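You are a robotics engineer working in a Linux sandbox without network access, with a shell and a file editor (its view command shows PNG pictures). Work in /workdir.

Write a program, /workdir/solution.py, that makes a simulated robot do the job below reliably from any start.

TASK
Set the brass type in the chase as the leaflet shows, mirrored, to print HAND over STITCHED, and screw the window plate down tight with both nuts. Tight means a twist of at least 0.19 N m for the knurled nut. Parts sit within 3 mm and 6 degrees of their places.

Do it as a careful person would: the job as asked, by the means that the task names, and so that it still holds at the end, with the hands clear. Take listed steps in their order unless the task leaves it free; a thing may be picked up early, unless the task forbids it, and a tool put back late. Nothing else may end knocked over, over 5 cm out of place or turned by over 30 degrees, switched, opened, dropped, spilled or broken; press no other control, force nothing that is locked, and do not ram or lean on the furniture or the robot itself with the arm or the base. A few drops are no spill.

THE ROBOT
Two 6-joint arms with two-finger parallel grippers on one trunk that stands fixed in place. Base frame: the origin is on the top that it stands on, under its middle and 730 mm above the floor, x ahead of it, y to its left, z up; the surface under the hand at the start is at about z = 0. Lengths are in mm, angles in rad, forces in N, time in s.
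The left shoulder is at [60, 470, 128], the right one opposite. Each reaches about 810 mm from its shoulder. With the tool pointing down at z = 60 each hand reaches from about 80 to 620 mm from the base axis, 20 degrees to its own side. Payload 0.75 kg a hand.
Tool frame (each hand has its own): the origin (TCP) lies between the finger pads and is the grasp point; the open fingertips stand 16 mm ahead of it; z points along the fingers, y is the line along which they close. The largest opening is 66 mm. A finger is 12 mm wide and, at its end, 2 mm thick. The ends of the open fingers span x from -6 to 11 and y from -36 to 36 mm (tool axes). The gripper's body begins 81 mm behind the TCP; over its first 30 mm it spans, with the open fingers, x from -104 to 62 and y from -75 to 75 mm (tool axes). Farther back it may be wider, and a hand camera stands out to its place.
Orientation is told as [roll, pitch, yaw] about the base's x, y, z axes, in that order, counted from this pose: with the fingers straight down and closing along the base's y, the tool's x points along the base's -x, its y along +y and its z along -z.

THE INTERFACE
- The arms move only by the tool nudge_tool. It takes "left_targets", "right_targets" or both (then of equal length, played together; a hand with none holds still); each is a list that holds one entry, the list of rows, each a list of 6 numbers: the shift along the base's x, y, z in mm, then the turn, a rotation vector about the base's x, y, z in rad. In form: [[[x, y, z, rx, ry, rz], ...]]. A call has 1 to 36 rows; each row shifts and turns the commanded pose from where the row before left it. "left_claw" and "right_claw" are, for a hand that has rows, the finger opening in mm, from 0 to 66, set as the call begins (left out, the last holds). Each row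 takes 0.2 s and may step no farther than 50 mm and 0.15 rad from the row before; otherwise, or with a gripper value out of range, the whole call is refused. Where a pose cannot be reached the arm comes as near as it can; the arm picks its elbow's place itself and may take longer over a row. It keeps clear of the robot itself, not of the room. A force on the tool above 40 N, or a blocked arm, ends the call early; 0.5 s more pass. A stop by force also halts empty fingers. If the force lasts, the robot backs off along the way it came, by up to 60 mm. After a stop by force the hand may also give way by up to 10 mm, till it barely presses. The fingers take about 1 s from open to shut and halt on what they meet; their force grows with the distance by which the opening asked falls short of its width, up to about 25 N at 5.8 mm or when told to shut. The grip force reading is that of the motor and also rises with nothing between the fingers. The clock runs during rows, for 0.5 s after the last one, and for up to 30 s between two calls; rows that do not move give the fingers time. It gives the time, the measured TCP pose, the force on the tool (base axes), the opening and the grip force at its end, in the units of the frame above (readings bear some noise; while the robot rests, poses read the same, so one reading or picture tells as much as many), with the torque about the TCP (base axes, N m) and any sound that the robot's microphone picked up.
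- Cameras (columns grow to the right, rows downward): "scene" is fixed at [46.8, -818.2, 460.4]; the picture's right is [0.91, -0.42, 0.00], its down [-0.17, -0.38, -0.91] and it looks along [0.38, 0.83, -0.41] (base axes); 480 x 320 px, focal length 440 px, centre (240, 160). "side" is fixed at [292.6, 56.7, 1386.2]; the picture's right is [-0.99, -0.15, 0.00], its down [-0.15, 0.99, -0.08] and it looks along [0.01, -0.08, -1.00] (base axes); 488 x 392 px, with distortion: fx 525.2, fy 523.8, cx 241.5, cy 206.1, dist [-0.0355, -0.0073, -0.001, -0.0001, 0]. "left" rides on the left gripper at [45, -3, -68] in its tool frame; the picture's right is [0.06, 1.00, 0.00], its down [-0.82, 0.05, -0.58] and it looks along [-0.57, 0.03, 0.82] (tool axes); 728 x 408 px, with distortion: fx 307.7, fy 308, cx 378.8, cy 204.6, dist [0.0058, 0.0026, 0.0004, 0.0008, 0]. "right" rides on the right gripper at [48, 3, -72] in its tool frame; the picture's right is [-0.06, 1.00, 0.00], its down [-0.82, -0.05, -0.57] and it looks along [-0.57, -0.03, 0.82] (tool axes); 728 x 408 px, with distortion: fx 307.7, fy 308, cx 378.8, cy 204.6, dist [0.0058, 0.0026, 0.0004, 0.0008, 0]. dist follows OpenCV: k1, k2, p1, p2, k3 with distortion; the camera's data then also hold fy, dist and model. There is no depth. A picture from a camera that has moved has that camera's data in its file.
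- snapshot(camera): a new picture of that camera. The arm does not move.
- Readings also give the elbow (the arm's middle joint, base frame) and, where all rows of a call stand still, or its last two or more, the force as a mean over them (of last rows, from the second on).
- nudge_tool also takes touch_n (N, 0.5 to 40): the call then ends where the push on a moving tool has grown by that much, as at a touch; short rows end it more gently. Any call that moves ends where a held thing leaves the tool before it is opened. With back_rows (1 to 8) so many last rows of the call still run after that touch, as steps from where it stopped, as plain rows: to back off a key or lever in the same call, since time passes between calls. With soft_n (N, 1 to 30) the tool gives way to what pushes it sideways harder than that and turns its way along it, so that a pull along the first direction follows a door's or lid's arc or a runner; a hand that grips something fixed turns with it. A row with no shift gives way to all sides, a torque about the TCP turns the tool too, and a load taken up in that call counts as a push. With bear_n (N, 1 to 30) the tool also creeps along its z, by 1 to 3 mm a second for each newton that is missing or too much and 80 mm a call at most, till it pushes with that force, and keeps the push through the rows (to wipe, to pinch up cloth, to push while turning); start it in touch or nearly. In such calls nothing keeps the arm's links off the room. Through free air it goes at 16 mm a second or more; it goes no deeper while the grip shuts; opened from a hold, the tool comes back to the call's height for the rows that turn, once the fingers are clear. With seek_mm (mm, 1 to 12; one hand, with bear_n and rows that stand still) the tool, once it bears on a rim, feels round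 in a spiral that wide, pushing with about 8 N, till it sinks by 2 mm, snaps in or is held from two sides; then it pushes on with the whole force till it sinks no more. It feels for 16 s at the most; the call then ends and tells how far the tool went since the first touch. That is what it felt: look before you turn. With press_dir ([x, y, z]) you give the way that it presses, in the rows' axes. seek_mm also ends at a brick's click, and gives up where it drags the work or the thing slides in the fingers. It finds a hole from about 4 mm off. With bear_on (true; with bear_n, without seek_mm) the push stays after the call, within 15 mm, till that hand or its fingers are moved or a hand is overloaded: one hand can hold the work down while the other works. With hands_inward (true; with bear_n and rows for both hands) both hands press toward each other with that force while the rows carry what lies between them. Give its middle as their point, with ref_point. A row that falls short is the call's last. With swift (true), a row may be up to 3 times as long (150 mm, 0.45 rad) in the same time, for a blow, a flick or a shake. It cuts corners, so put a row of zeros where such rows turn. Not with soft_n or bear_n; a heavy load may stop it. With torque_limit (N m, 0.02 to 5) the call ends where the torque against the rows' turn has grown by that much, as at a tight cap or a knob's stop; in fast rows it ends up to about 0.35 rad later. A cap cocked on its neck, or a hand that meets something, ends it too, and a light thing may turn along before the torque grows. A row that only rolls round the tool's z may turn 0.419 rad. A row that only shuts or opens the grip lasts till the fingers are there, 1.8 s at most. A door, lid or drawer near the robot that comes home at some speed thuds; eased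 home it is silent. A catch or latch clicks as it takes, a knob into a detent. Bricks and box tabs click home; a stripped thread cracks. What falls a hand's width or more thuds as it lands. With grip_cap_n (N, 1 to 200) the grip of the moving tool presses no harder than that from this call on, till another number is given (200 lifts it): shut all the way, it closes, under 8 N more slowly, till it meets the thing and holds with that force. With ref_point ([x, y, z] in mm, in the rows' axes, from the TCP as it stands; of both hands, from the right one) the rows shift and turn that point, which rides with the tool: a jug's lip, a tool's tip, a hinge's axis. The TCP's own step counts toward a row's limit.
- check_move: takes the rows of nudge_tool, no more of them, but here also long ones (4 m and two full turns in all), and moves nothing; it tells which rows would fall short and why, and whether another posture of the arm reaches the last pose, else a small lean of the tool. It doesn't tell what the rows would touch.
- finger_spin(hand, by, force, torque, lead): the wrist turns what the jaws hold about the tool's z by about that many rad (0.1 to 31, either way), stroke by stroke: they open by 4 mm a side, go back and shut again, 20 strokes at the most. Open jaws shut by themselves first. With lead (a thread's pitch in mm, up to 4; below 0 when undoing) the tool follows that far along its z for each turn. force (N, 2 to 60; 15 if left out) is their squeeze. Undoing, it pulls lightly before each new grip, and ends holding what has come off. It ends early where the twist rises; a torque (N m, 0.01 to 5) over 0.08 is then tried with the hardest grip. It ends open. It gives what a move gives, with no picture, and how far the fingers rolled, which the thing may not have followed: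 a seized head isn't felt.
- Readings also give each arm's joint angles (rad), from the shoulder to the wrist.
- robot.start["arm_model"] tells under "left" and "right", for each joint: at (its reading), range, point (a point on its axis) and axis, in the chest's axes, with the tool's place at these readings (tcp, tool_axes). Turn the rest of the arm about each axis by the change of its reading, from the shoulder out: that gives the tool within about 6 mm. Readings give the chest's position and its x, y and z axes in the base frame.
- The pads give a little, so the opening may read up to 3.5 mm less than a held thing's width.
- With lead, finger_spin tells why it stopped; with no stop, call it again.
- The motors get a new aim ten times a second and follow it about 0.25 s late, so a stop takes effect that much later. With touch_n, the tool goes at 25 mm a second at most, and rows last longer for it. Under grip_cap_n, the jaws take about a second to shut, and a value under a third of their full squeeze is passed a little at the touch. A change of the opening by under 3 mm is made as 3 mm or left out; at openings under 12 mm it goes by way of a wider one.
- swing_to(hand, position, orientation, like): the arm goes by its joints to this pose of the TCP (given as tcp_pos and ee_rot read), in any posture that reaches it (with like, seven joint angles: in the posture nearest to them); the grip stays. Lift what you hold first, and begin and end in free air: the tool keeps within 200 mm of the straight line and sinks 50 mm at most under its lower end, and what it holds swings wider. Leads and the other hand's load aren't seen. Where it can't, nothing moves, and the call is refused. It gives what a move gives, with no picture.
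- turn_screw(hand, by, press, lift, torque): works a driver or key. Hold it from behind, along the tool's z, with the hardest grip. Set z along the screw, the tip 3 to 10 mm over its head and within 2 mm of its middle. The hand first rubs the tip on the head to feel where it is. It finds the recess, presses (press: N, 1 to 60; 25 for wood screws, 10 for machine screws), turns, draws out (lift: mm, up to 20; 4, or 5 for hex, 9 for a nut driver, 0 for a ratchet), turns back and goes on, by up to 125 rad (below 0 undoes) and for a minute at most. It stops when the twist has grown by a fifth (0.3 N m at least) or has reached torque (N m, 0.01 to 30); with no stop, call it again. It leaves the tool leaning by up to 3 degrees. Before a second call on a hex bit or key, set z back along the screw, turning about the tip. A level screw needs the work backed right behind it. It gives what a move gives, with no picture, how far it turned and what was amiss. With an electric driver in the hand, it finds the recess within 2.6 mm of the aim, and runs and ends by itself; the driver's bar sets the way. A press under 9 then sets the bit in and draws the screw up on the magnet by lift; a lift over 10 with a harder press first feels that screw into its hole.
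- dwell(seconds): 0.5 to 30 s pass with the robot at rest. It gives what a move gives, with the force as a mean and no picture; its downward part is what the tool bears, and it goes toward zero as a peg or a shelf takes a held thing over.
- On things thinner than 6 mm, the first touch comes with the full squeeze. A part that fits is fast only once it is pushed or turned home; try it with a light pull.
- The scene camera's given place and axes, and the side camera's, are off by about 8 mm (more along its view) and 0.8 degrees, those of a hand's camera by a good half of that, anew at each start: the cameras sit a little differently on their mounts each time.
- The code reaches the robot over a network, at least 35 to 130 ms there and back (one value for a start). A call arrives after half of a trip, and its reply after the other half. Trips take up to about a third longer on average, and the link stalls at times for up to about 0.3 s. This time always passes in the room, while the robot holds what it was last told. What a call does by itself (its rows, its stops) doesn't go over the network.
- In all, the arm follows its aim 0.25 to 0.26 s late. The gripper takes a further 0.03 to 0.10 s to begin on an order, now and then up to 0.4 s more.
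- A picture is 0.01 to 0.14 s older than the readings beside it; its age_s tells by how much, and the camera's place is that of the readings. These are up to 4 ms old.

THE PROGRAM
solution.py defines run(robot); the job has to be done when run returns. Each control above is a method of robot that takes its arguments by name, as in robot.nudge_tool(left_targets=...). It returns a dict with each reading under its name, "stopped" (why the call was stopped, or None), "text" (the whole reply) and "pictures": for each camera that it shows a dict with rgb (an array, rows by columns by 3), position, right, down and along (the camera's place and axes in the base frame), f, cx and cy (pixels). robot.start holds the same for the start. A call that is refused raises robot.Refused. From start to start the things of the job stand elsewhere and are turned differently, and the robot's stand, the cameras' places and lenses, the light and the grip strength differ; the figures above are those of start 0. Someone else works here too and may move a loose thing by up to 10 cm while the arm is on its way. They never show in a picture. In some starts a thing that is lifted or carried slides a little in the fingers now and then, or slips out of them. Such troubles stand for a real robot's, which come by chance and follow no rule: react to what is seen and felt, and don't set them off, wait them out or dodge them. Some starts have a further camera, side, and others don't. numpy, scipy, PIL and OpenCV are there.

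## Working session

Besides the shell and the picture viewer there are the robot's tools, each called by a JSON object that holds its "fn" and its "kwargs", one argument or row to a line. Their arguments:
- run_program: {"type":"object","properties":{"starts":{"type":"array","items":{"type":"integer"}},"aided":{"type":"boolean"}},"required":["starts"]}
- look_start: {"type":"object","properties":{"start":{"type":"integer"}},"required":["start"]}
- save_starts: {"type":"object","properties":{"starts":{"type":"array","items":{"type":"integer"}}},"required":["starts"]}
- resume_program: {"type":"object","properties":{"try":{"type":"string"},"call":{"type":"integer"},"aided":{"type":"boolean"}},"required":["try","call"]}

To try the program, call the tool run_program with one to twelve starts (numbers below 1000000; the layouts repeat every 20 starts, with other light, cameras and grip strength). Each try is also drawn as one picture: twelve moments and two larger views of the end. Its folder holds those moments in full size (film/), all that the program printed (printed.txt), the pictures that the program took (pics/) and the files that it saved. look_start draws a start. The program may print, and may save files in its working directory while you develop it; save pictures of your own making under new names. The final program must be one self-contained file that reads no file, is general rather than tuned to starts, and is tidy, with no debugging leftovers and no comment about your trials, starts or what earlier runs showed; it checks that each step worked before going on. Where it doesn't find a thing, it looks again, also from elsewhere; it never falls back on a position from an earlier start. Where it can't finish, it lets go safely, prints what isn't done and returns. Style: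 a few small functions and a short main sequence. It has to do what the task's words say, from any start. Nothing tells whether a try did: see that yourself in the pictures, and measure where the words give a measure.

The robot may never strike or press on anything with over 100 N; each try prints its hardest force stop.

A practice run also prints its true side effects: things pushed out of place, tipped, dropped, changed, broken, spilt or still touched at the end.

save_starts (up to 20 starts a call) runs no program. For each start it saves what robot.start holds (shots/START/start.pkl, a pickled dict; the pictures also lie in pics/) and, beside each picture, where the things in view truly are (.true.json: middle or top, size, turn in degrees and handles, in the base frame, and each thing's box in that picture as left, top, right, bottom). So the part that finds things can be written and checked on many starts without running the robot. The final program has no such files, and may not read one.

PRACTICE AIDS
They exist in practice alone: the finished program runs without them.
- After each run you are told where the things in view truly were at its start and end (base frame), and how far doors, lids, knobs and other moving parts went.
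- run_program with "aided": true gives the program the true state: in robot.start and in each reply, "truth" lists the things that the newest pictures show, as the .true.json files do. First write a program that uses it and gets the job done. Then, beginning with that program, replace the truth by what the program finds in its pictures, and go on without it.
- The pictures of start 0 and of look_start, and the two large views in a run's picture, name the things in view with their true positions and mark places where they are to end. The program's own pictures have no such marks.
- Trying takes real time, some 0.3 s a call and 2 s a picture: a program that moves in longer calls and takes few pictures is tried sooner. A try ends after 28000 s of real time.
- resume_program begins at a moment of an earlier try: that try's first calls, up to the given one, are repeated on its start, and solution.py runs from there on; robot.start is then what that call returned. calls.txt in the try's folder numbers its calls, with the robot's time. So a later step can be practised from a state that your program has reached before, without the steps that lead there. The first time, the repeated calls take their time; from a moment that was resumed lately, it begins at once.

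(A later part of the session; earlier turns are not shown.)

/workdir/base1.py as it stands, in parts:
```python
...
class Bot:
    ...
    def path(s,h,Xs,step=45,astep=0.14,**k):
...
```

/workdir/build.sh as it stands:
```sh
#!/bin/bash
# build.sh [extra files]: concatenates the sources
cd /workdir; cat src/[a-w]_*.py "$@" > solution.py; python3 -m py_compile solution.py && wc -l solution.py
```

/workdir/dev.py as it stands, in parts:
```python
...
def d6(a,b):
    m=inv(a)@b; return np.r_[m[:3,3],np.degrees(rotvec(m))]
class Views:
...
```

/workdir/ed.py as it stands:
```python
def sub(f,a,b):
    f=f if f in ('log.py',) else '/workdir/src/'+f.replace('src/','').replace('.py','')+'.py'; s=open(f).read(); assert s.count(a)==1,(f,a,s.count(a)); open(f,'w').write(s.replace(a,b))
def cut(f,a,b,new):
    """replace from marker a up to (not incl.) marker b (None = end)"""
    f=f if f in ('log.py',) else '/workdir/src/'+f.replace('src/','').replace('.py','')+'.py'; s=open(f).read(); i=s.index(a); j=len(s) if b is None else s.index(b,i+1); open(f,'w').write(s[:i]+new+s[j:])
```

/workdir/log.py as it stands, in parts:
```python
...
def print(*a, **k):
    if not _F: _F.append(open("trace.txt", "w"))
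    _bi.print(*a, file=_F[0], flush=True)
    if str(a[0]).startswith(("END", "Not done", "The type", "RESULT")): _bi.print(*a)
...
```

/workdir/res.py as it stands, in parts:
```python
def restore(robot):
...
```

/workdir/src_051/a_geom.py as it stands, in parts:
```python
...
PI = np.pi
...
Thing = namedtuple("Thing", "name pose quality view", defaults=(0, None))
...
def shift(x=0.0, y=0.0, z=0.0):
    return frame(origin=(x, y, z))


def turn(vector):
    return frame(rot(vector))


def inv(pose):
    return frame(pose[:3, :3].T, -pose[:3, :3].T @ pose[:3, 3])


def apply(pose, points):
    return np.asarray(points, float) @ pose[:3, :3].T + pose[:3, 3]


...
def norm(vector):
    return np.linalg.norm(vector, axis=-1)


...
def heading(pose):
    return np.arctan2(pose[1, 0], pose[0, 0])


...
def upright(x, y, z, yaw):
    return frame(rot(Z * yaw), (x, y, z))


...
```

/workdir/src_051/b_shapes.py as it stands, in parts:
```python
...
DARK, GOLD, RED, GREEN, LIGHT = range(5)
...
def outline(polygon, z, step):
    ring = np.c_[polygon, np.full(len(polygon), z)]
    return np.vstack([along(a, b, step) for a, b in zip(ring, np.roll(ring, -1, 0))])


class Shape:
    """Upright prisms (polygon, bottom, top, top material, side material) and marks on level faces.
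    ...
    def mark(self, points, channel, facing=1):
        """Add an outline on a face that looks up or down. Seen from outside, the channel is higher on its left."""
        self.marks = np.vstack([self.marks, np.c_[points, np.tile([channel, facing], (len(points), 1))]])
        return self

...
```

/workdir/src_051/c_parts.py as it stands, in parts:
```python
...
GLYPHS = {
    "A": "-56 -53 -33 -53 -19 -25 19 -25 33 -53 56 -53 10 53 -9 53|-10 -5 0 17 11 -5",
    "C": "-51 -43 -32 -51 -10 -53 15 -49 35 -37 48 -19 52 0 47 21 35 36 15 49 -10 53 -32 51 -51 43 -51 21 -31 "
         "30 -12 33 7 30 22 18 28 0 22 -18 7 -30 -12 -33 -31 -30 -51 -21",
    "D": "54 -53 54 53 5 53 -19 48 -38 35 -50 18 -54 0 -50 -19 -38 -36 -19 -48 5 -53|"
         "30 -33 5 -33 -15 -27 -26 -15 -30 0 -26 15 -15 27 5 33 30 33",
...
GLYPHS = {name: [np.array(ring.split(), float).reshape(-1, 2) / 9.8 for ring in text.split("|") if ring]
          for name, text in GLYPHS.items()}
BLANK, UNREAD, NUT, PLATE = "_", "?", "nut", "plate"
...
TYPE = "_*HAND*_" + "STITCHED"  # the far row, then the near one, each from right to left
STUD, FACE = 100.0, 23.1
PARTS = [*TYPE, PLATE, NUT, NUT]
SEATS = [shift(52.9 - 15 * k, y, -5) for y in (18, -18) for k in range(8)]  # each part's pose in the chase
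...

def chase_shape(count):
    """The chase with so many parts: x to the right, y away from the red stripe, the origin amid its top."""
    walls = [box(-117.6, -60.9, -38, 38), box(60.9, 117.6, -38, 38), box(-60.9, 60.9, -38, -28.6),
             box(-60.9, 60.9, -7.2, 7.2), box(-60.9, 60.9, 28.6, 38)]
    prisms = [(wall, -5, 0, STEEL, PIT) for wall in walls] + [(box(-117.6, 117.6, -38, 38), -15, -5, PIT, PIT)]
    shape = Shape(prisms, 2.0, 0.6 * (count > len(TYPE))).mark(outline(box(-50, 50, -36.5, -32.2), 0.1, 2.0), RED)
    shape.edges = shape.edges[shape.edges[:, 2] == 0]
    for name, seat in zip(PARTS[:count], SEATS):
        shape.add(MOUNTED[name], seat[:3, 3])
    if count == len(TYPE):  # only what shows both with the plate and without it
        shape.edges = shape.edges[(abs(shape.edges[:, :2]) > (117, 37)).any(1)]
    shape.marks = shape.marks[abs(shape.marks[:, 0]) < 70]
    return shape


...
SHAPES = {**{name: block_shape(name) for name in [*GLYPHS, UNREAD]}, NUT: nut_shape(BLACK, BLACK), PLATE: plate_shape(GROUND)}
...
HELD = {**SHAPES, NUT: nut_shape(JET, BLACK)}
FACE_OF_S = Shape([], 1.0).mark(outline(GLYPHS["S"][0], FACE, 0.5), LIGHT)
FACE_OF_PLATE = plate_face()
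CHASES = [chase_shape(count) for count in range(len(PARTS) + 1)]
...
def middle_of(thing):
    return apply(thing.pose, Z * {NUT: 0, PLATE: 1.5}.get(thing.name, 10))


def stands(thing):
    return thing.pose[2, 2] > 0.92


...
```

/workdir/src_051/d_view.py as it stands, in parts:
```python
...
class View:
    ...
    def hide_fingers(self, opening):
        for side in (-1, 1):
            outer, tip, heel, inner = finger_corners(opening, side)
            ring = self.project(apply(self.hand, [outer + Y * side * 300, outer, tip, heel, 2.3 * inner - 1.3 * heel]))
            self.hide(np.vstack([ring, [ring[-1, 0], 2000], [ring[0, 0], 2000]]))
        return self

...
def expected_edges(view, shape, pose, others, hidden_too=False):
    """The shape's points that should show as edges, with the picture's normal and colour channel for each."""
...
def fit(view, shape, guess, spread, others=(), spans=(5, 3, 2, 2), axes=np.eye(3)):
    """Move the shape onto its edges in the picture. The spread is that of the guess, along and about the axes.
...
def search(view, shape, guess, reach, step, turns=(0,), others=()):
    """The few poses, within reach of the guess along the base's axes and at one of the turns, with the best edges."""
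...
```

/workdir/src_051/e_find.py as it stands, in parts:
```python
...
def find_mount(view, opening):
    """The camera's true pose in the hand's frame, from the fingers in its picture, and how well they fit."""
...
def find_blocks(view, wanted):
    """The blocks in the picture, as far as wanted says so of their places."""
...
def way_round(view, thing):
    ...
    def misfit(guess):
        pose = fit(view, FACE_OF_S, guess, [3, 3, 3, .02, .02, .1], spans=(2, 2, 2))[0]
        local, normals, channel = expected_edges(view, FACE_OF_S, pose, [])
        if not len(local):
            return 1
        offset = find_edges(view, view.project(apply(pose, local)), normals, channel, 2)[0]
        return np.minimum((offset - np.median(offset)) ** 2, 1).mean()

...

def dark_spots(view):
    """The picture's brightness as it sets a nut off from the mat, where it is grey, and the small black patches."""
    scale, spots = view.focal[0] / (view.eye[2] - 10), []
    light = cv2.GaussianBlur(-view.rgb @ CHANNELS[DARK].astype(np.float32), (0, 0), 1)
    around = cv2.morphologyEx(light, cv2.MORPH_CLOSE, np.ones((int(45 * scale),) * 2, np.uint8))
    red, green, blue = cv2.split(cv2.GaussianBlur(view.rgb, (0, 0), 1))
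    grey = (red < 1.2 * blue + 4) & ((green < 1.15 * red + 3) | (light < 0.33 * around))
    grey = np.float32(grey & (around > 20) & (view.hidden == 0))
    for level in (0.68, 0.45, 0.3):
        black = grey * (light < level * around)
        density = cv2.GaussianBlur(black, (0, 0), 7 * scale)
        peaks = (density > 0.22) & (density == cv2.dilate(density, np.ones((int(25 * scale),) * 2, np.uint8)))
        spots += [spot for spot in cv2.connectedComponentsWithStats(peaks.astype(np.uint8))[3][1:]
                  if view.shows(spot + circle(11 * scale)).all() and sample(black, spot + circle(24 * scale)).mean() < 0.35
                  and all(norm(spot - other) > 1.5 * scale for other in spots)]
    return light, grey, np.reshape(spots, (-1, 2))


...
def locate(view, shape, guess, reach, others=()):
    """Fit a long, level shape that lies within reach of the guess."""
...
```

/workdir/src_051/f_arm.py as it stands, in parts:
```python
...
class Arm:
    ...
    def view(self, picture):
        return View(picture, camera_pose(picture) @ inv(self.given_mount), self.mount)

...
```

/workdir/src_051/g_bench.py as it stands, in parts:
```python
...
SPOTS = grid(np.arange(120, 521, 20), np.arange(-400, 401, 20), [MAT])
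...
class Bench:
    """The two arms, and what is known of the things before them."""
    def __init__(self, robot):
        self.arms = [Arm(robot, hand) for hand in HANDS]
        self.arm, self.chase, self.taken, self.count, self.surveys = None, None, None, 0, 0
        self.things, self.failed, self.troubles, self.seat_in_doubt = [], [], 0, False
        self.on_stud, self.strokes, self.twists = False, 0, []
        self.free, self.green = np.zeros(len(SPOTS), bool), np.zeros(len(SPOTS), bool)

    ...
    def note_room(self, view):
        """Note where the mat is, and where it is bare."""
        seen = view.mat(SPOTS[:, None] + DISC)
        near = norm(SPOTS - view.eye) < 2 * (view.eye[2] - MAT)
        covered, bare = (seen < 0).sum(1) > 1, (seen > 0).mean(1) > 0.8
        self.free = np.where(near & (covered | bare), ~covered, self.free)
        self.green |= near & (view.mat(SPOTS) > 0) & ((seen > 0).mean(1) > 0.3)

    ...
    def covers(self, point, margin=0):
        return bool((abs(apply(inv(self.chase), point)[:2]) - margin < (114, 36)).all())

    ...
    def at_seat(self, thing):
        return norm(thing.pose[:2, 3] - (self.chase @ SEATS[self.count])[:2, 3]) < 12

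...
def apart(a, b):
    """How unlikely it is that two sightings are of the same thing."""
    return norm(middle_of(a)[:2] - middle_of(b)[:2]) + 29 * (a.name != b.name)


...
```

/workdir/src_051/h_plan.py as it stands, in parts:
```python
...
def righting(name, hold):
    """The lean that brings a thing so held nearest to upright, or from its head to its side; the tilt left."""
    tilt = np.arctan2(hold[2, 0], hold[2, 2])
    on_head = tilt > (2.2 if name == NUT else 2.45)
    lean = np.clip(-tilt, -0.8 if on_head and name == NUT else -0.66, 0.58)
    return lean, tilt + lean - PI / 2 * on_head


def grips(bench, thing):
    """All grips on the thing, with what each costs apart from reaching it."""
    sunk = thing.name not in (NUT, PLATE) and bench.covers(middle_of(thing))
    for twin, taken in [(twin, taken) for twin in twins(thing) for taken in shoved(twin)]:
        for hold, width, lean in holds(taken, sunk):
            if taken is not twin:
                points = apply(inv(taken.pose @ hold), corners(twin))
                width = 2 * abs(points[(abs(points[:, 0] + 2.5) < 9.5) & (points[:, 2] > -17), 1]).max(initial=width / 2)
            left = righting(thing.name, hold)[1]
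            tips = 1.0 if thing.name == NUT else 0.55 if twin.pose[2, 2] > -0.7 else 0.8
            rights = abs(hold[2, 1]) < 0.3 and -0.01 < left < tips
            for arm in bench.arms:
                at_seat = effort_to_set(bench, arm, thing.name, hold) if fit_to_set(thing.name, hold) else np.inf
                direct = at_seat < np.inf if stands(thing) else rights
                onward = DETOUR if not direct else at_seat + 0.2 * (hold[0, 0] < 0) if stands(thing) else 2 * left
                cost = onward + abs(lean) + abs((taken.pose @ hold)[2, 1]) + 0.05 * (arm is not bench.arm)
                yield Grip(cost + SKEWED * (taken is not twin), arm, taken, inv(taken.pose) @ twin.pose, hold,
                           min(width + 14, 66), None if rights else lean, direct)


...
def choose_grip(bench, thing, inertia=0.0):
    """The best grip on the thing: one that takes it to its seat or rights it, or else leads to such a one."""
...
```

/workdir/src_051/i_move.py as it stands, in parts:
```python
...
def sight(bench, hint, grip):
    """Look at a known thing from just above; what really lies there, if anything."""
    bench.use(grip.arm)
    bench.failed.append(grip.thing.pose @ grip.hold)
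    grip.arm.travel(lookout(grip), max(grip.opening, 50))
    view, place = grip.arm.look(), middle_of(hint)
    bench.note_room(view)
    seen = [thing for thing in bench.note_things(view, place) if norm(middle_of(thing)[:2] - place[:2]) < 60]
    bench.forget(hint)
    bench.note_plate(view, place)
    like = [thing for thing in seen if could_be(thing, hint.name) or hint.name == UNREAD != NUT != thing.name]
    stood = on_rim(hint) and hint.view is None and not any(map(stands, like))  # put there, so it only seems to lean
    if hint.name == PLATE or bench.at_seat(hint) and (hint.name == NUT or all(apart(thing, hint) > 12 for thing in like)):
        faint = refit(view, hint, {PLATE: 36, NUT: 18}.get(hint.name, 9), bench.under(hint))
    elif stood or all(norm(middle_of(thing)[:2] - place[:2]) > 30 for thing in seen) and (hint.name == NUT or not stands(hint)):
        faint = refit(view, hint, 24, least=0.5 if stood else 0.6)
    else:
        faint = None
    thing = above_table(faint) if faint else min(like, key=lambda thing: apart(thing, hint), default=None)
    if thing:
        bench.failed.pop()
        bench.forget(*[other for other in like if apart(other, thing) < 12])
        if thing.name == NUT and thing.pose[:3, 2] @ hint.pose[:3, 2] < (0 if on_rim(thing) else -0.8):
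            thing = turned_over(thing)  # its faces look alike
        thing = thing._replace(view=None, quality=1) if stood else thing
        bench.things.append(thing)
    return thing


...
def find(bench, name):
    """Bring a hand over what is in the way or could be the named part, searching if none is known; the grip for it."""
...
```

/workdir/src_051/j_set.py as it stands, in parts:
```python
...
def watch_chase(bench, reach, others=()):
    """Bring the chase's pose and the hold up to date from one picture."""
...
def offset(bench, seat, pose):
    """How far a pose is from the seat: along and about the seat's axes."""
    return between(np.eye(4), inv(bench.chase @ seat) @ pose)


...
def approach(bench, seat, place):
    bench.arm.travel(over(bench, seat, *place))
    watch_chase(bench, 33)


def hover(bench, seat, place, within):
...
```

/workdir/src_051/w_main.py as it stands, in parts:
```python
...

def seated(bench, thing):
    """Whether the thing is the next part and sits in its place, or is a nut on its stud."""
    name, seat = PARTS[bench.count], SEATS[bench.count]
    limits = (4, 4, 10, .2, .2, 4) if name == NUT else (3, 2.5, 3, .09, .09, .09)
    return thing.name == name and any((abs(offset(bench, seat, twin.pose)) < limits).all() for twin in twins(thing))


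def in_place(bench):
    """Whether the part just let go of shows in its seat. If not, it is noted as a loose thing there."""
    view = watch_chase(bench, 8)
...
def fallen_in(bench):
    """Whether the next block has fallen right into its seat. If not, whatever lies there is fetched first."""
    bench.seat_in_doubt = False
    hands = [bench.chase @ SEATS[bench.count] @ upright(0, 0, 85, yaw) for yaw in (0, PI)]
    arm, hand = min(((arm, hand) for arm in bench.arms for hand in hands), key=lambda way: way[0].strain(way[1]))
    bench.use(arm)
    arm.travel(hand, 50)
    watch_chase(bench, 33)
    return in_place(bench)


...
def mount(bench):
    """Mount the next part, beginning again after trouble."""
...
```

```bash
cd /workdir && cat > rs.py <<'E'
from dev import *
import json, types
_B={}
def clean_view(start, call, op, count, guess):
    d=f'runs/051_start{start}/pics/'
    def pic(n):
        f=glob.glob(d+'%03d_*.png'%n)[0]; return {**json.load(open(f[:-3]+'json')),'rgb':np.ascontiguousarray(cv2.imread(f)[...,::-1])}, f.split('_')[-1][:-4]
    if start not in _B:
        st=pickle.load(open(f'shots/{start}/start.pkl','rb')); b=Bench(types.SimpleNamespace(start=st,check_move=lambda **k:dict(text='every row is in reach')))
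        for a,n in zip(b.arms,(2,4)):
            a.mount=max(find_mount(a.view(st['pictures'][a.hand]),66),find_mount(a.view(pic(n)[0]),66),key=lambda r:r[1])[0]
        _B[start]=b
    b=_B[start]; p,h=pic(call); b.arm=b.arms[h=='right']; v=b.arm.view(p).hide_fingers(op); b.count=count
    b.chase,s,n=locate(v,CHASES[count],upright(*guess[:3],np.radians(guess[3])),33); b.things=[]
    return b,v
FACES={name:Shape([],1.0) for name in GLYPHS}
for name in GLYPHS:
    for ring in GLYPHS[name]: FACES[name].mark(outline(ring,FACE,0.8),LIGHT)
def hyps(b,v):
    out=[]
    for k,tilts in [(b.count,[(0,0),(.28,0),(-.28,0),(0,.3),(0,-.3)])]+[(b.count-1,[(0,0)])]*(b.count%8>0):
        name=PARTS[k]; others=[(CHASES[k],b.chase)]
        for tx,ty in tilts:
            g=b.chase@SEATS[k]@shift(-3*(k<b.count),0,9*abs(tx+ty))@turn([tx,ty,0])
            g=search(v,SHAPES[name],g,(7.5,7.5,4.5),1.5,others=others)[0]
            p,s,n=fit(v,SHAPES[name],g,[8,8,8,.12,.12,.12] if tx+ty else [8,8,4,.04,.04,.1],others,axes=g[:3,:3])
            gs=fit(v,FACES[name],p,[.5,.5,.5,.01,.01,.01],spans=(2,2))[1] if name!=BLANK else -1
            out.append((name,k,tx,ty,p,s,n,gs))
    return out
CASES=[(76,343,50,5,(428,26,30,-106)),(76,344,50,5,(428,26,30,-106)),(76,346,50,5,(428,26,30,-106)),(76,979,50,15,(433,23,30,-108)),(76,980,50,15,(433,23,30,-108)),(76,982,50,15,(433,23,30,-108)),(76,1011,23,15,(433,23,30,-108)),
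   (84,237,50,4,(250,46,30,-90)),(84,238,50,4,(250,46,30,-90)),(84,241,50,4,(250,46,30,-90))]
if __name__=='__main__':
    for c in CASES:
        b,v=clean_view(*c); t=time.time(); H=hyps(b,v); print(c[:2],'%.1fs'%(time.time()-t))
        for name,k,tx,ty,p,s,n,gs in H: print('   ',name,tx,ty,d6(b.chase@SEATS[k],p).round(1),'%.2f/%d g %.2f'%(s,n,gs))
E
./py rs.py
```

```text
(76, 343) 0.2s
    D 0 0 [ 8.6 -0.1  2.8 -0.5 -1.5 -0.1] 0.64/109 g 0.48
    D 0.28 0 [ 9.1  0.7  1.3 11.3 -1.2  1.9] 0.43/62 g 0.45
    D -0.28 0 [  9.   -0.7   1.7 -11.   -1.2   0.1] 0.41/58 g 0.33
    D 0 0.3 [ 7.5 -0.2  3.9 -0.7 13.3  0.3] 0.52/87 g 0.27
    D 0 -0.3 [  5.9  -0.3   4.7  -0.5 -29.6   1.5] 0.43/73 g 0.24
    N 0 0 [-6.2 -0.1  1.9 -0.3 -0.8 -0.1] 0.70/131 g 0.92
(76, 344) 0.2s
    D 0 0 [ 9.  -0.3  1.8 -0.8 -1.4  0.3] 0.61/95 g 0.49
    D 0.28 0 [10.   0.7 -0.4 11.4 -1.3  3.5] 0.45/55 g 0.49
    D -0.28 0 [  9.2  -0.9   2.2 -12.7  -1.8   1.8] 0.42/59 g 0.28
    D 0 0.3 [ 7.6 -0.2  3.6 -0.8 13.3  0.3] 0.49/82 g 0.21
    D 0 -0.3 [  6.2  -0.4   2.6  -0.2 -27.9   3.7] 0.35/52 g 0.18
    N 0 0 [-5.7 -0.2  0.6 -0.6 -0.6  0.1] 0.71/133 g 0.97
(76, 346) 0.2s
    D 0 0 [14.6 -0.   1.   0.  -1.8 -0.4] 0.70/119 g 0.63
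    D 0.28 0 [15.3  0.6  1.7 11.2 -4.1 -0.4] 0.50/58 g 0.45
    D -0.28 0 [15.1 -0.4  0.5 -6.  -1.8 -0.2] 0.61/75 g 0.51
    D 0 0.3 [11.7 -0.2  2.5 -0.5 16.2 -0.7] 0.53/76 g 0.30
    D 0 -0.3 [ 17.   -0.2   3.3  -0.7 -30.7  -0.6] 0.51/73 g 0.30
    N 0 0 [ 0.3 -0.  -0.1 -0.1 -1.  -0.2] 0.79/139 g 0.99
(76, 979) 0.2s
    D 0 0 [12.3  0.2  1.1 -0.  -5.2 -0.5] 0.63/98 g 0.79
    D 0.28 0 [12.5  1.2  0.7 23.8 -4.1  1.3] 0.35/45 g 0.30
    D -0.28 0 [  6.   -4.8   5.1 -13.    7.2  -0.7] 0.36/61 g 0.72
    D 0 0.3 [ 3.7  0.1  2.  -0.6 20.4 -1.4] 0.44/67 g 0.63
    D 0 -0.3 [ -4.  -10.9   3.8  -0.9 -15.6   3.2] 0.10/10 g 0.15
    E 0 0 [-2.5  0.2  1.3 -0.  -0.8 -0.4] 0.73/119 g 1.00
(76, 980) 0.2s
    D 0 0 [10.1  0.1  2.  -0.2 -0.8 -1. ] 0.54/84 g 0.82
    D 0.28 0 [12.3  1.   1.9 23.2 -1.7  1.2] 0.30/39 g 0.30
    D -0.28 0 [  6.   -4.7   6.1 -12.5   5.7  -0.8] 0.34/59 g 0.79
    D 0 0.3 [ 2.1  0.2  4.6 -0.3 21.5 -2.2] 0.41/69 g 0.67
    D 0 -0.3 [ -3.6  -8.5   3.4  -1.2 -17.1   2. ] 0.10/10 g 0.12
    E 0 0 [-2.6  0.   1.4 -0.4 -1.1  0.1] 0.74/120 g 1.00
(76, 982) 0.2s
    D 0 0 [10.1  0.1  2.2 -0.4 -1.1 -1.6] 0.48/74 g 0.79
    D 0.28 0 [12.9  1.   0.8 23.4 -2.9  2.1] 0.34/43 g 0.42
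    D -0.28 0 [  4.2  -4.3   8.8 -11.7   6.5  -0.8] 0.30/52 g 0.72
    D 0 0.3 [ 2.2  0.3  5.1 -0.5 20.  -3.2] 0.42/70 g 0.64
    D 0 -0.3 [ -0.7  -1.  -11.1   1.8 -13.9   4.3] 0.27/21 g 0.22
    E 0 0 [-2.3  0.1  1.2 -0.4 -1.6 -0.3] 0.71/115 g 1.00
(76, 1011) 0.2s
    D 0 0 [-1.2 -0.1 -0.8 -0.3 -2.1 -0.7] 0.51/85 g 0.76
    D 0.28 0 [ 7.5 -1.3 -4.7 17.2 10.8 -1.8] 0.36/26 g 0.28
    D -0.28 0 [ -1.7  -5.5  -6.1 -23.9   4.1   3.2] 0.40/36 g 0.37
    D 0 0.3 [-1.8 -0.1  1.8 -0.2 16.7  0.8] 0.42/58 g 0.13
    D 0 -0.3 [  0.2  -0.1  -0.2  -0.3 -17.4   1.5] 0.60/72 g 0.27
    E 0 0 [-6.4 -8.2 -4.1 -1.5  3.1  1.8] 0.26/32 g 0.22
(84, 237) 0.2s
    N 0 0 [-2.   3.7  3.1  0.8 -1.  -0.2] 0.39/71 g 0.75
    N 0.28 0 [ 4.9 -7.   7.  18.6  1.7 -0. ] 0.25/36 g 0.07
    N -0.28 0 [ -1.6  -6.9   1.8 -25.9   0.4  -2.2] 0.65/113 g 1.00
    N 0 0.3 [ 5.3 -0.9  5.7 -2.8 13.9  7.2] 0.36/57 g 0.40
    N 0 -0.3 [ 10.6  -1.1   1.4 -10.6 -29.6   0.2] 0.39/62 g 0.78
    A 0 0 [-0.4 -0.1  3.6 -1.5 -2.7 -0.3] 0.59/96 g 1.00
(84, 238) 0.2s
    N 0 0 [-2.3  3.6  3.9  0.7 -1.2 -0.5] 0.39/73 g 0.71
    N 0.28 0 [ 3.7 -5.5 11.2 20.6 -2.7  1.8] 0.23/35 g 0.10
    N -0.28 0 [-2.1  0.6  2.8 -6.9 -0.6 -0.5] 0.39/72 g 0.82
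    N 0 0.3 [ 5.  -1.   5.9 -2.9 14.2  7.1] 0.34/55 g 0.39
    N 0 -0.3 [ 12.4  -1.4   0.1 -11.2 -32.8   2. ] 0.52/68 g 0.81
    A 0 0 [ 0.2 -0.2  1.8 -1.1 -2.3 -0.3] 0.61/99 g 1.00
(84, 241) 0.2s
    N 0 0 [-1.9  3.5  1.9  0.5 -0.1  2. ] 0.43/70 g 0.79
    N 0.28 0 [-1.8 -5.1  2.6  8.8  1.1 -0.7] 0.21/31 g 0.12
    N -0.28 0 [  7.9  -5.4   4.6 -15.7  -3.1   1.8] 0.36/64 g 0.39
    N 0 0.3 [ 7.2 -0.6  2.3 -1.9 12.6  3.3] 0.47/73 g 0.29
    N 0 -0.3 [ 11.1  -0.4  -8.   -9.  -21.7   2.2] 0.55/47 g 0.86
    A 0 0 [-0.2 -0.3  2.1 -1.  -1.6  0.4] 0.64/94 g 1.00
```

```bash
cd /workdir && cat > /tmp/e.py <<'E'
from ed import *
sub('c_parts','''FACE_OF_S = Shape([], 1.0).mark(outline(GLYPHS["S"][0], FACE, 0.5), LIGHT)
''','''LETTERS = {name: letter_shape(rings) for name, rings in GLYPHS.items()}
''')
sub('c_parts','''def chase_shape(count):''','''def letter_shape(rings):
    shape = Shape([], 1.0)
    for ring in rings:
        shape.mark(outline(ring, FACE, 0.5), LIGHT)
    return shape


def chase_shape(count):''')
sub('e_find','fit(view, FACE_OF_S, guess','fit(view, LETTERS["S"], guess')
sub('e_find','expected_edges(view, FACE_OF_S, pose','expected_edges(view, LETTERS["S"], pose')
sub('e_find','''def dark_spots(view):''','''def on_seat(view, chase, index):
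    """The block with this place in the order, if it shows in its seat or tilted on it."""
    name, seat, others, results = PARTS[index], chase @ SEATS[index], [(CHASES[index], chase)], []
    for tilt in [0 * X, 0.25 * X, -0.25 * X, 0.48 * X, -0.48 * X, 0.3 * Y, -0.3 * Y]:
        guess = seat @ shift(-2, 0, 14 + 5 * norm(tilt)) @ turn(tilt) @ shift(z=-14)
        for shape in [SHAPES[name], LETTERS[name]][:1 + (name != BLANK)]:
            pose = search(view, shape, guess, (7.5, 7.5, 3), 1.5, others=others)[0]
            pose, share, count = fit(view, SHAPES[name], pose, [8, 8, 4, *[0.04 + norm(tilt) / 4] * 2, 0.12], others)
            legible = name == BLANK or fit(view, LETTERS[name], pose, [.5, .5, .5, .01, .01, .01], spans=(2, 2))[1] > 0.9
            if legible and share > 0.5 + 0.1 * (name == BLANK) and count > 50 and apply(inv(seat) @ pose, 10 * Z)[0] < 5:
                results.append((share * count, Thing(name, pose, share, view)))
    return max(results, key=lambda result: result[0], default=(0, None))[1]


def dark_spots(view):''')
sub('h_plan','''            tips = 1.0 if thing.name == NUT else 0.55 if twin.pose[2, 2] > -0.7 else 0.8
''','''            tips = 1.0 if thing.name == NUT else 0.55 + 0.11 * abs(hold[0, 1]) if twin.pose[2, 2] > -0.7 else 0.8
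''')
E
./py /tmp/e.py; cat > rs2.py <<'E'
from rs import *
import sys
def txt(chase,k,t): return 'None' if t is None else '%s %s %.2f'%(t.name,d6(chase@SEATS[k],t.pose).round(1),t.quality)
if sys.argv[1]=='pos':
    for c in CASES:
        b,v=clean_view(*c); t=time.time(); print(c[:2],txt(b.chase,b.count,on_seat(v,b.chase,b.count)),'| before',txt(b.chase,b.count-1,on_seat(v,b.chase,b.count-1)),'%.1fs'%(time.time()-t))
else:
  for run in sys.argv[2:]:
    V=Views(run); miss=0; n=0
    for i,l in enumerate(V.L):
        if l['tag']=='in_place' and l['count']<16:
            v=V[i]; k=l['count']; ch=locate(v,CHASES[k],l['chase'],8)[0]; a=on_seat(v,ch,k); n+=1
            nxt=on_seat(v,ch,k+1) if k%8<7 else None
            o=None if a is None else d6(ch@SEATS[k],a.pose)
            if a is None or o[0]<-1.8 or abs(o[3:]).max()>6 or nxt or sys.argv[1]=='all': print(run,i,k,PARTS[k],txt(ch,k,a),'| next',txt(ch,k+1,nxt), '| before', txt(ch,k-1,on_seat(v,ch,k-1)) if k%8 else '')
    print(run,n)
E
./py rs2.py pos; (timeout 100 ./py rs2.py neg 044_start40 044_start41 044_start42 044_start43 044_start44 044_start45 > /tmp/n1.txt & timeout 100 ./py rs2.py neg 045_start54 045_start55 045_start56 045_start57 045_start58 045_start59 > /tmp/n2.txt; wait); cat /tmp/n1.txt /tmp/n2.txt
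```

```text
(76, 343) None | before N [-6.2 -0.1  1.9 -0.3 -0.8 -0.1] 0.70 0.8s
(76, 344) None | before N [-5.8 -0.2  0.6 -0.6 -0.6  0.1] 0.72 0.8s
(76, 346) None | before N [ 0.3 -0.2  0.3 -0.7 -1.9 -0.8] 0.81 0.8s
(76, 979) None | before E [-2.4  0.2  1.  -0.1 -0.7 -0.4] 0.74 0.9s
(76, 980) None | before E [-2.6  0.   1.2 -0.4 -0.6  0.1] 0.74 0.9s
(76, 982) None | before E [-2.1  0.1  0.8 -0.4 -1.5 -0.3] 0.71 0.9s
(76, 1011) None | before None 0.9s
(84, 237) N [ -1.7  -6.8   2.3 -25.9   0.3  -1.9] 0.65 | before A [ 1.6 -0.1  4.  -1.2 -8.1  0.4] 0.65 0.8s
(84, 238) N [ -1.7  -6.8   2.4 -25.7   0.2  -1.8] 0.64 | before A [ 1.9 -0.1  3.4 -0.8 -7.9 -0.5] 0.65 0.8s
(84, 241) N [ -1.3  -6.7   1.5 -25.9   0.5  -2. ] 0.69 | before A [  3.4  -0.3   1.9  -1.  -10.    0.5] 0.80 0.8s
044_start40 168 13 H H [-3.4 -0.2  0.2  0.  -0.9 -0.3] 0.87 | next None | before C [ 0.3 -0.   0.1  0.  -0.6  0.3] 0.63
044_start40 17
044_start41 95 7 _ _ [  8.   -0.1   2.2   0.5 -23.9   1.3] 0.78 | next None | before * [-0.8 -0.1  3.1  0.   0.4  0.6] 0.69
044_start41 118 9 T T [-3.7 -0.1  0.7  0.5  7.2  0.2] 0.65 | next None | before S [-0.8 -0.2 -0.2 -0.   1.5 -0. ] 0.73
044_start41 16
044_start42 16
044_start43 90 7 _ _ [  7.8  -0.1   0.6   0.7 -22.5   0.3] 0.85 | next None | before * [  7.8  -0.2   0.7  -0.6 -17.9   0.3] 0.92
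044_start43 16
044_start44 16
044_start45 48 2 H H [-2.9 -0.1  0.2 -0.4 -0.2 -0. ] 0.85 | next None | before * [ 0.4 -0.2 -0.3 -0.4 -0.7 -0.1] 0.82
044_start45 16
045_start54 69 5 D D [ 2.9  0.1 -0.3  0.  -6.7 -0.3] 0.86 | next None | before N [ 0.2  0.   2.1  0.3 -2.8 -0.4] 0.66
045_start54 92 7 _ _ [ 3.8 -0.1  1.7  0.  -9.9 -0. ] 0.88 | next None | before * [ 3.9 -0.1  2.7  0.1 -1.3  0.3] 0.61
045_start54 16
045_start55 169 15 D D [  4.9   0.1   1.1  -0.3 -12.2  -0.4] 0.84 | next None | before E [  6.9  -0.1   2.3  -0.1 -17.2  -0.1] 0.79
045_start55 16
045_start56 208 11 T T [ 1.2 -0.2  3.7  1.5 -7.4  0.7] 0.75 | next None | before I [ 1.   0.2 -6.7  1.4  9.4  1.4] 0.59
045_start56 16
045_start57 197 14 E E [ 2.6 -0.1  0.7  0.2 -7.2  0.2] 0.92 | next None | before H [ 1.5 -0.1  1.3  0.1 -4.7  0.5] 0.76
045_start57 16
045_start58 16
045_start59 93 7 _ _ [  7.8  -0.1   2.7   0.  -26.7   1.2] 0.71 | next None | before * [  6.   -0.2   2.1  -0.4 -15.7  -0. ] 0.84
045_start59 16
```

```bash
cd /workdir && cat > /tmp/e.py <<'E'
from ed import *
sub('e_find','''            if legible and share > 0.5 + 0.1 * (name == BLANK) and count > 50 and apply(inv(seat) @ pose, 10 * Z)[0] < 5:
                results.append((share * count, Thing(name, pose, share, view)))
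''','''            has_room = (apply(inv(seat) @ pose, [0 * Z, 10 * Z])[:, 0] < 4).all()
            if legible and has_room and share > 0.5 + 0.1 * (name == BLANK) and count > 50:
                results.append((share * count * (0.8 if tilt.any() else 1), Thing(name, pose, share, view)))
''')
sub('i_move','''    if hint.name == PLATE or bench.at_seat(hint) and (hint.name == NUT or all(apart(thing, hint) > 12 for thing in like)):
''','''    unseen = bench.at_seat(hint) and (hint.name == NUT or all(apart(thing, hint) > 12 for thing in like))
    if unseen and hint.name == PARTS[bench.count] in TYPE and hint.view is None:
        faint = on_seat(view, bench.chase, bench.count)
    elif unseen or hint.name == PLATE:
''')
sub('g_bench','''self.things, self.failed, self.troubles, self.seat_in_doubt = [], [], 0, False''','''self.things, self.failed, self.troubles, self.setbacks, self.seat_in_doubt = [], [], 0, 0, False''')
sub('w_main','''def seated(bench, thing):''','''def seated(bench, thing, play=3.0):''')
sub('w_main','''else (3, 2.5, 3, .09, .09, .09)''','''else (3 if name == PLATE else play, 2.5, 3, .09, .09, .09)''')
sub('w_main','''    watch_chase(bench, 33)
    return in_place(bench)
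''','''    view = watch_chase(bench, 33)
    if bench.count % 8 and bench.setbacks < 6 and not on_seat(view, bench.chase, bench.count):
        last = on_seat(view, bench.chase, bench.count - 1)
        if last and offset(bench, SEATS[bench.count - 1], last.pose)[0] < -2:
            bench.count, bench.setbacks = bench.count - 1, bench.setbacks + 1
            bench.things.append(last._replace(quality=1, view=None))
            return False
    return in_place(bench)
''')
sub('w_main','''    """Whether the next block has fallen right into its seat. If not, whatever lies there is fetched first."""''','''    """Whether the next block has fallen right into its seat.

    If not, whatever lies there is fetched first; if the block before has been dragged into the way, it is set anew.
    """''')
sub('w_main','''    name, seat = PARTS[bench.count], SEATS[bench.count]
    if not (bench.arm.held or bench.on_stud):
        if bench.seat_in_doubt and name in TYPE and fallen_in(bench):
            return True
        grip = find(bench, name)
        if not seated(bench, grip.thing):
''','''    if bench.seat_in_doubt and bench.count < len(TYPE) and not bench.arm.held and fallen_in(bench):
        return True
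    name, seat = PARTS[bench.count], SEATS[bench.count]
    if not (bench.arm.held or bench.on_stud):
        grip = find(bench, name)
        if not seated(bench, grip.thing, 1.7):
''')
E
./py /tmp/e.py; cat > rs3.py <<'E'
from rs import *
def _p(t): return "%s%s %s %.2f" % (t.name, "" if stands(t) else "~%.2f" % t.pose[2, 2], np.r_[middle_of(t), np.degrees(heading(t.pose))].round().astype(int), t.quality)
def plan(b,t):
    b.free[:]=(SPOTS[:,0]>300)&(SPOTS[:,0]<380)&(abs(SPOTS[:,1])<250); b.green[:]=(SPOTS[:,0]>170)&(SPOTS[:,0]<(400 if b.chase[0,3]<350 else 500))
    g=choose_grip(b,t)
    if g is None: return print('  NO GRIP',_p(t))
    print('  ',_p(t),g.arm.hand,'cost %.2f direct %d lean %s op %.0f'%(g.cost,g.direct,g.lean,g.opening),'closing in block',g.hold[:3,1].round(2),'left %.2f'%righting(t.name,g.hold)[1],'hand z',(g.thing.pose@g.hold)[:3,2].round(2), 'pos', d6(t.pose,g.thing.pose@g.hold)[:3].round(1))
for c in CASES:
    b,v=clean_view(*c); t=on_seat(v,b.chase,b.count)
    if not t: b.count-=1; t=on_seat(v,b.chase,b.count)
    print(c[:2], t and d6(b.chase@SEATS[b.count],t.pose).round(1))
    if t: plan(b,t)
for call in (556,579,644,674,692,735,805,856,931,982):
    b,v=clean_view(82,call,50,7,(250,45,30,-90)); b.chase=upright(250,45,32,-PI/2)
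    print(call)
    for t in find_blocks(v,lambda p:not b.covers(p)):
        if not stands(t): plan(b,t)
E
./py rs3.py;  (timeout 100 ./py rs2.py neg 044_start41 044_start43 > /tmp/n1.txt & timeout 100 ./py rs2.py neg 045_start54 045_start55 045_start59 > /tmp/n2.txt; wait); cat /tmp/n1.txt /tmp/n2.txt
```

```text
(76, 343) [-6.2 -0.1  1.9 -0.3 -0.8 -0.1]
   N [ 454   36   36 -106] 0.70 left cost 0.97 direct 1 lean None op 28 closing in block [0. 1. 0.] left 0.00 hand z [0.11 0.46 0.88] pos [-5.7 -0.  27.5]
(76, 344) [-5.8 -0.2  0.6 -0.6 -0.6  0.1]
   N [ 454   36   35 -106] 0.72 left cost 1.11 direct 1 lean None op 28 closing in block [0. 1. 0.] left 0.00 hand z [0.11 0.46 0.88] pos [-5.7  0.  27.5]
(76, 346) [ 0.1 -0.2  0.1 -0.7 -1.  -0.7]
   N [ 451   37   26 -108] 0.80 left cost 1.06 direct 1 lean None op 28 closing in block [0. 1. 0.] left 0.00 hand z [0.09 0.29 0.95] pos [-3.3 -0.  27.8]
(76, 979) [-2.4  0.2  1.  -0.1 -0.7 -0.4]
   E [ 430   69   34 -108] 0.74 left cost 0.53 direct 1 lean None op 28 closing in block [-0.  1. -0.] left 0.00 hand z [0.   0.11 0.99] pos [-1.3 -0.  27.7]
(76, 980) [-2.5  0.   1.1 -0.4 -1.1  0.1]
   E [ 430   70   34 -108] 0.74 left cost 0.53 direct 1 lean None op 28 closing in block [-0.  1. -0.] left 0.00 hand z [0.01 0.11 0.99] pos [-1.3 -0.  27.7]
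(76, 982) [-2.1  0.1  0.8 -0.4 -1.5 -0.3]
   E [ 430   71   33 -108] 0.71 left cost 0.54 direct 1 lean None op 28 closing in block [0. 1. 0.] left 0.00 hand z [-0.04 -0.05  1.  ] pos [ 0.7  0.  27.3]
(76, 1011) None
(84, 237) [ -1.7  -6.8   2.3 -25.9   0.3  -1.9]
   N~0.92 [274  57  32 -93] 0.65 left cost 3.78 direct 0 lean 0.0 op 28 closing in block [-0.02  0.92  0.39] left 0.00 hand z [0. 0. 1.] pos [ 2.9 -4.3 22.8]
(84, 238) [ -1.7  -6.8   2.4 -25.7   0.2  -1.8]
   N [274  57  32 -93] 0.64 left cost 2.60 direct 1 lean None op 18 closing in block [0. 1. 0.] left 0.00 hand z [ 0.38 -0.07  0.92] pos [ 0.7  0.  27.3]
(84, 241) [ -1.3  -6.7   1.5 -25.9   0.5  -2. ]
   N [275  56  33 -93] 0.69 left cost 3.97 direct 1 lean None op 18 closing in block [-0.  1.  0.] left 0.00 hand z [ 0.37 -0.07  0.92] pos [ 0.7 -0.  27.3]
556
   _~-0.20 [325 158  29 150] 0.90 left cost 1.72 direct 1 lean None op 28 closing in block [-1. -0.  0.] left 0.56 hand z [0.27 0.46 0.85] pos [ 0.   9.7 19.5]
579
   ?~-1.00 [344 101   4   2] 0.76 left cost 1.51 direct 1 lean None op 28 closing in block [ 1.  0. -0.] left 0.56 hand z [-0.03 -0.26  0.97] pos [0.  7.1 3.4]
   ?~-0.19 [264 235  28 120] 0.88 left cost 1.69 direct 1 lean None op 28 closing in block [ 1. -0.  0.] left 0.55 hand z [0.45 0.29 0.85] pos [-0.   9.4 19.6]
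   _~-0.20 [283 196  29 119] 0.98 left cost 1.71 direct 1 lean None op 28 closing in block [ 1. -0.  0.] left 0.56 hand z [0.46 0.26 0.85] pos [-0.   9.8 19.5]
644
   _~-0.22 [303 196  22 120] 0.89 left cost 1.93 direct 1 lean None op 28 closing in block [ 1. -0. -0.] left 0.58 hand z [0.46 0.26 0.85] pos [ 0.   9.9 19.3]
   ?~-0.21 [262 235  33 118] 0.81 left cost 1.71 direct 1 lean None op 28 closing in block [-1. -0. -0.] left 0.56 hand z [0.47 0.24 0.85] pos [ 0.   9.4 19.5]
   _~-0.20 [221 195  28  88] 0.94 left cost 1.81 direct 1 lean None op 28 closing in block [1. 0. 0.] left 0.55 hand z [ 0.53 -0.01  0.85] pos [-0.   9.7 19.5]
674
   _~-0.26 [317 100  25 150] 0.94 left cost 1.84 direct 1 lean None op 28 closing in block [-1.  0. -0.] left 0.61 hand z [0.27 0.45 0.85] pos [ 0.  10.  18.9]
692
   _~-0.21 [321 118  28 150] 0.90 left cost 1.73 direct 1 lean None op 28 closing in block [ 1. -0.  0.] left 0.56 hand z [0.26 0.46 0.85] pos [-0.   9.8 19.4]
735
   ?~-0.20 [304 196  27 117] 0.90 left cost 3.20 direct 0 lean 0.0 op 37 closing in block [0. 0. 1.] left 0.71 hand z [0.17 0.09 0.98] pos [-3.3 11.7 10.9]
   _~-0.21 [323 158  28 150] 0.91 left cost 1.73 direct 1 lean None op 28 closing in block [ 1. -0. -0.] left 0.56 hand z [0.27 0.46 0.85] pos [-0.   9.8 19.4]
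805
   ?~-0.18 [344 143  24 -36] 0.74 left cost 3.18 direct 0 lean 0.0 op 37 closing in block [-0. -0. -1.] left 1.67 hand z [-0.11 -0.15  0.98] pos [ 3.2 11.6 10.9]
   _~-0.20 [342  79  28 150] 0.89 left cost 3.30 direct 0 lean 0.0 op 37 closing in block [-0.  0.  1.] left -2.32 hand z [0.1  0.17 0.98] pos [-3.5 12.2 10.8]
856
   ?~-0.99 [342 141  23 -33] 0.81 left cost 1.46 direct 1 lean None op 28 closing in block [0. 1. 0.] left 0.35 hand z [-0.34  0.28  0.9 ] pos [-8.8  0.   5. ]
   _~-0.20 [341  79  28 150] 0.89 left cost 3.24 direct 0 lean 0.0 op 37 closing in block [0. 0. 1.] left -0.55 hand z [0.1  0.18 0.98] pos [-3.5 12.2 10.8]
931
   ?~-1.00 [305 197  20 -59] 0.92 left cost 1.32 direct 1 lean None op 28 closing in block [-1. -0.  0.] left 0.35 hand z [0.43 0.3  0.85] pos [ 0.  -8.8  4.7]
   _~-0.21 [240 198  28  89] 0.96 left cost 1.70 direct 1 lean None op 28 closing in block [1. 0. 0.] left 0.56 hand z [ 0.53 -0.01  0.85] pos [-0.   9.8 19.4]
982
   ?~-1.00 [305 197  22 -58] 0.91 left cost 1.33 direct 1 lean None op 28 closing in block [ 1. -0.  0.] left 0.35 hand z [-0.45 -0.23  0.86] pos [0.  8.8 4.8]
   _~-0.20 [243 199  28  89] 0.94 left cost 1.69 direct 1 lean None op 28 closing in block [1. 0. 0.] left 0.55 hand z [ 0.53 -0.    0.85] pos [-0.   9.7 19.5]
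044_start41 95 7 _ None | next None | before * [-0.8 -0.1  3.1  0.   0.4  0.6] 0.69
044_start41 16
044_start43 16
045_start54 92 7 _ _ [ 3.8 -0.1  1.7  0.  -9.9 -0. ] 0.88 | next None | before * [ 3.9 -0.1  2.7  0.1 -1.3  0.3] 0.61
045_start54 16
045_start55 16
045_start59 16
```

```bash
cd /workdir && cat mkres.py; sed -n 225,238p runs/051_start84/calls.txt; sed -n 330,344p runs/051_start76/calls.txt; cat x12.py | head -40
```

```text
# mkres.py run start idx -> res.py : restore(robot) gives the bench as at states[idx] of that run
import sys,pickle,base64,zlib,glob
run,start,idx=sys.argv[1],int(sys.argv[2]),int(sys.argv[3])
s=pickle.load(open(f'shots/{start}/start.pkl','rb'))
s['pictures']={h:{k:v for k,v in s['pictures'][h].items() if k!='rgb'} for h in ('left','right')}
st=pickle.load(open(glob.glob(f'runs/{run}*/states.pkl')[0],'rb'))[idx]
blob=base64.b64encode(zlib.compress(pickle.dumps((s,st)))).decode()
open('res.py','w').write(f'''

def restore(robot):
    import base64, zlib
    s, st = _pk.loads(zlib.decompress(base64.b64decode("{blob}")))
    class Proxy:
        start = s
    bench = Bench(Proxy)
    for arm, m in zip(bench.arms, st["mounts"]):
        arm.robot, arm.mount = robot, m
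        arm.read(robot.start)
    bench.chase, bench.count, bench.free, bench.green = st["chase"], st["count"], st["free"], st["green"]
    bench.things = [Thing(*t) for t in st["things"]]
    bench.surveys = 1
    for arm in bench.arms:
        if norm(arm.pose[:3, 3] - (230, 380 * arm.side, 250)) > 30: bench.arm = arm
        arm.swing(shift(z=10) @ arm.pose)
    bench.arm = bench.arm or bench.arms[0]
    print("restored", bench.count, bench.arm.hand, [_p(t) for t in bench.things])
    return bench
''')
print(st['count'],st['t'],[t[0] for t in st['things']])
225 253.6 s check_move
226 253.8 s check_move
227 254.0 s check_move
228 254.3 s check_move
229 257.3 s nudge_tool
230 257.4 s snapshot
231 258.8 s check_move
232 266.5 s nudge_tool
233 266.5 s snapshot
234 268.0 s check_move
235 269.1 s nudge_tool
236 269.2 s snapshot
237 270.6 s nudge_tool
238 270.7 s snapshot
330 352.8 s nudge_tool
331 352.9 s snapshot
332 353.9 s nudge_tool
333 355.5 s nudge_tool
334 355.6 s snapshot
335 356.9 s nudge_tool
336 357.0 s snapshot
337 358.7 s nudge_tool
338 359.7 s nudge_tool
339 360.7 s nudge_tool
340 361.7 s nudge_tool
341 361.8 s snapshot
342 363.1 s nudge_tool
343 364.5 s nudge_tool
344 365.5 s nudge_tool
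CAP = 2300
_approach, _dropped = approach, set()
def approach(bench, seat, place):
    arm = bench.arm
    if "rng" not in _S:
        _S["rng"] = np.random.default_rng(int(abs(bench.chase[0, 3]) * 1000) % 100000); _S["from"] = (0, 3, 7, 7)[_S["rng"].integers(4)]
    rng = _S["rng"]
    if _S["from"] <= bench.count < 16 and bench.count not in _dropped:
        _dropped.add(bench.count)
        mode = rng.integers(3)
        p = (rng.uniform(-40, 20), rng.uniform(-22, 22), rng.uniform(55, 70)) if mode == 0 else (rng.uniform(-15, 0), rng.uniform(-8, 8), 46 if mode == 1 else 30)
        way = unit(np.r_[(over(bench, seat, *p)[:2, 3] - arm.pose[:2, 3]), 0])
        arm.travel(shift(*-12 * way * (mode == 0)) @ over(bench, seat, *p[:2], max(p[2], 46), 0.12))
        arm.go(shift(*-12 * way * (mode == 0)) @ over(bench, seat, *p, 0.12))
        print("   DROP %d mode %d at %s" % (bench.count, mode, np.round(p)))
        try:
            arm.send([shift(*25 * k * way * (mode == 0)) @ arm.aim for k in (1, 2)], 20)
            arm.grip(0)
        except Trouble: arm.grip(0)
        raise Trouble("dropped")
    _approach(bench, seat, place)
def main(robot):
    bench = Bench(robot)
    try:
        prepare(bench)
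        while bench.count < 16: mount(bench)
    except Unfinished as e: print("END", e, bench.count)
    finally:
        print("RESULT count", bench.count, "drops", len(_dropped))
        retire(bench)
```

```bash
cd /workdir && cat > mk2.py <<'E'
from rs import *
import sys,os
def call_of(start,n):
    snaps=[int(l.split()[0]) for l in open(f'runs/051_start{start}/calls.txt') if 'snapshot' in l]
    fs=sorted(int(os.path.basename(f).split('_')[0]) for f in glob.glob(f'runs/051_start{start}/pics/*.png')); fs=[f for f in fs if f]
    return snaps[fs.index(n)]
def make(case,names):
    b,v=clean_view(*case); start=case[0]
    fs=sorted(int(os.path.basename(f).split('_')[0]) for f in glob.glob(f'runs/051_start{start}/pics/*.png')); fs=[f for f in fs if f]
    chase=b.chase
    for n in fs[2:22]:
        _,w=clean_view(start,n,66,0,case[4]); b.note_room(w)
    b.chase=chase; b.count=case[3]
    things=[(n,upright(x,y,z,np.radians(a)),1) for n,x,y,z,a in names]
    os.makedirs(f'runs/999_start{start}',exist_ok=True)
    pickle.dump([dict(chase=chase,count=b.count,things=things,free=b.free,green=b.green,mounts=[a.mount for a in b.arms],t=0)],open(f'runs/999_start{start}/states.pkl','wb'))
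    print(start,'call',call_of(start,case[1]),b.free.sum())
make(CASES[7],[('D',321,139,20,-101),('I',339,76,20,0),('S',314,-33,20,0)])
make(CASES[0],[('D',356,203,20,-83)])
E
./py mk2.py; cat > x15.py <<'E'
CAP = 330
def main(robot):
    global _T0
    _T0 = _time.time()
    bench = restore(robot)
    bench.seat_in_doubt, goal = True, 6 - (bench.count == 4)
    try:
        while bench.count < goal: mount(bench)
    except Unfinished as e: print("END", e, bench.count)
    finally:
        print("RESULT count", bench.count)
E
./py mkres.py 999_start84 84 0 && ./build.sh log.py res.py x15.py
```

```text
84 call 209 114
76 call 309 109
4 0 ['D', 'I', 'S']
1964 solution.py
```

```bash
cd /workdir && sed -n 200,214p runs/051_start84/calls.txt; grep -c snapshot runs/051_start84/calls.txt; ls runs/051_start84/pics/*.png | grep -v /000 | wc -l;  sed -n 304,312p runs/051_start76/calls.txt
```

```text
200 231.2 s nudge_tool
201 232.0 s nudge_tool
202 232.1 s snapshot
203 235.4 s nudge_tool
204 236.2 s swing_to
205 237.0 s swing_to
206 238.5 s nudge_tool
207 241.2 s swing_to
208 245.8 s nudge_tool
209 245.8 s snapshot
210 246.4 s snapshot
211 248.9 s nudge_tool
212 248.9 s snapshot
213 251.4 s check_move
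214 251.6 s check_move
141
141
304 328.0 s nudge_tool
305 328.8 s nudge_tool
306 330.0 s nudge_tool
307 331.8 s nudge_tool
308 335.2 s nudge_tool
309 335.3 s snapshot
310 335.9 s snapshot
311 337.6 s nudge_tool
312 337.7 s snapshot
```

{"fn": "resume_program", "kwargs": {
  "try": "051_start84",
  "call": 208,
  "aided": true
}}

```text
start 84: the program ran to its end; ended at 299 s after 46 calls; force stops 0; side effects: none; picture: runs/053_start84/film.png
truly, at the start (base frame, mm): type chase middle [250.0, 46.0, 29.0], turned -90.0 degrees; letter a block middle [254.0, 375.0, 27.0], turned -90.0 degrees; letter c block middle [310.0, 282.0, 27.0], turned -136.0 degrees; letter d block middle [365.0, 225.0, 27.0], turned -54.0 degrees; letter d block middle [321.0, 139.0, 27.0], turned -101.0 degrees; letter e block middle [292.0, 424.0, 9.0], turned -169.0 degrees; letter h block middle [366.0, 277.0, 27.0], turned 24.0 degrees; letter h block middle [187.0, 259.0, 27.0], turned 123.0 degrees; letter i block middle [339.0, 76.0, 27.0], turned -172.0 degrees; letter n block middle [330.0, -146.0, 27.0], turned 17.0 degrees; letter s block middle [314.0, -33.0, 27.0], turned 74.0 degrees; letter t block middle [384.0, -213.0, 27.0], turned -138.0 degrees; letter t block middle [363.0, -296.0, 27.0], turned -47.0 degrees; blank spacing block middle [378.0, -7.0, 25.0], turned 22.0 degrees; blank spacing block middle [210.0, -112.0, 25.0], turned 71.0 degrees; lozenge block middle [282.0, -274.0, 27.0], turned 1.0 degrees
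truly, at the end (base frame, mm): type chase middle [250.0, 46.0, 29.0], turned -90.0 degrees; letter a block middle [268.0, 38.0, 37.0], turned -89.0 degrees; letter c block middle [310.0, 282.0, 27.0], turned -136.0 degrees; letter d block middle [365.0, 225.0, 27.0], turned -54.0 degrees; letter d block middle [321.0, 139.0, 27.0], turned -101.0 degrees; letter e block middle [292.0, 424.0, 9.0], turned -169.0 degrees; letter h block middle [366.0, 277.0, 27.0], turned 24.0 degrees; letter h block middle [268.0, 23.0, 37.0], turned 90.0 degrees; letter i block middle [339.0, 76.0, 27.0], turned -172.0 degrees; letter n block middle [268.0, 53.0, 37.0], turned 91.0 degrees; letter s block middle [314.0, -33.0, 27.0], turned 74.0 degrees; letter t block middle [384.0, -213.0, 27.0], turned -138.0 degrees; letter t block middle [363.0, -296.0, 27.0], turned -47.0 degrees; blank spacing block middle [268.0, -7.0, 35.0], turned -90.0 degrees; blank spacing block middle [210.0, -112.0, 25.0], turned 71.0 degrees; lozenge block middle [268.0, 8.0, 37.0], turned -90.0 degrees
RESULT count 5
END t=299 calls 34 views 16 real 85 cpu 10 mem 229
```

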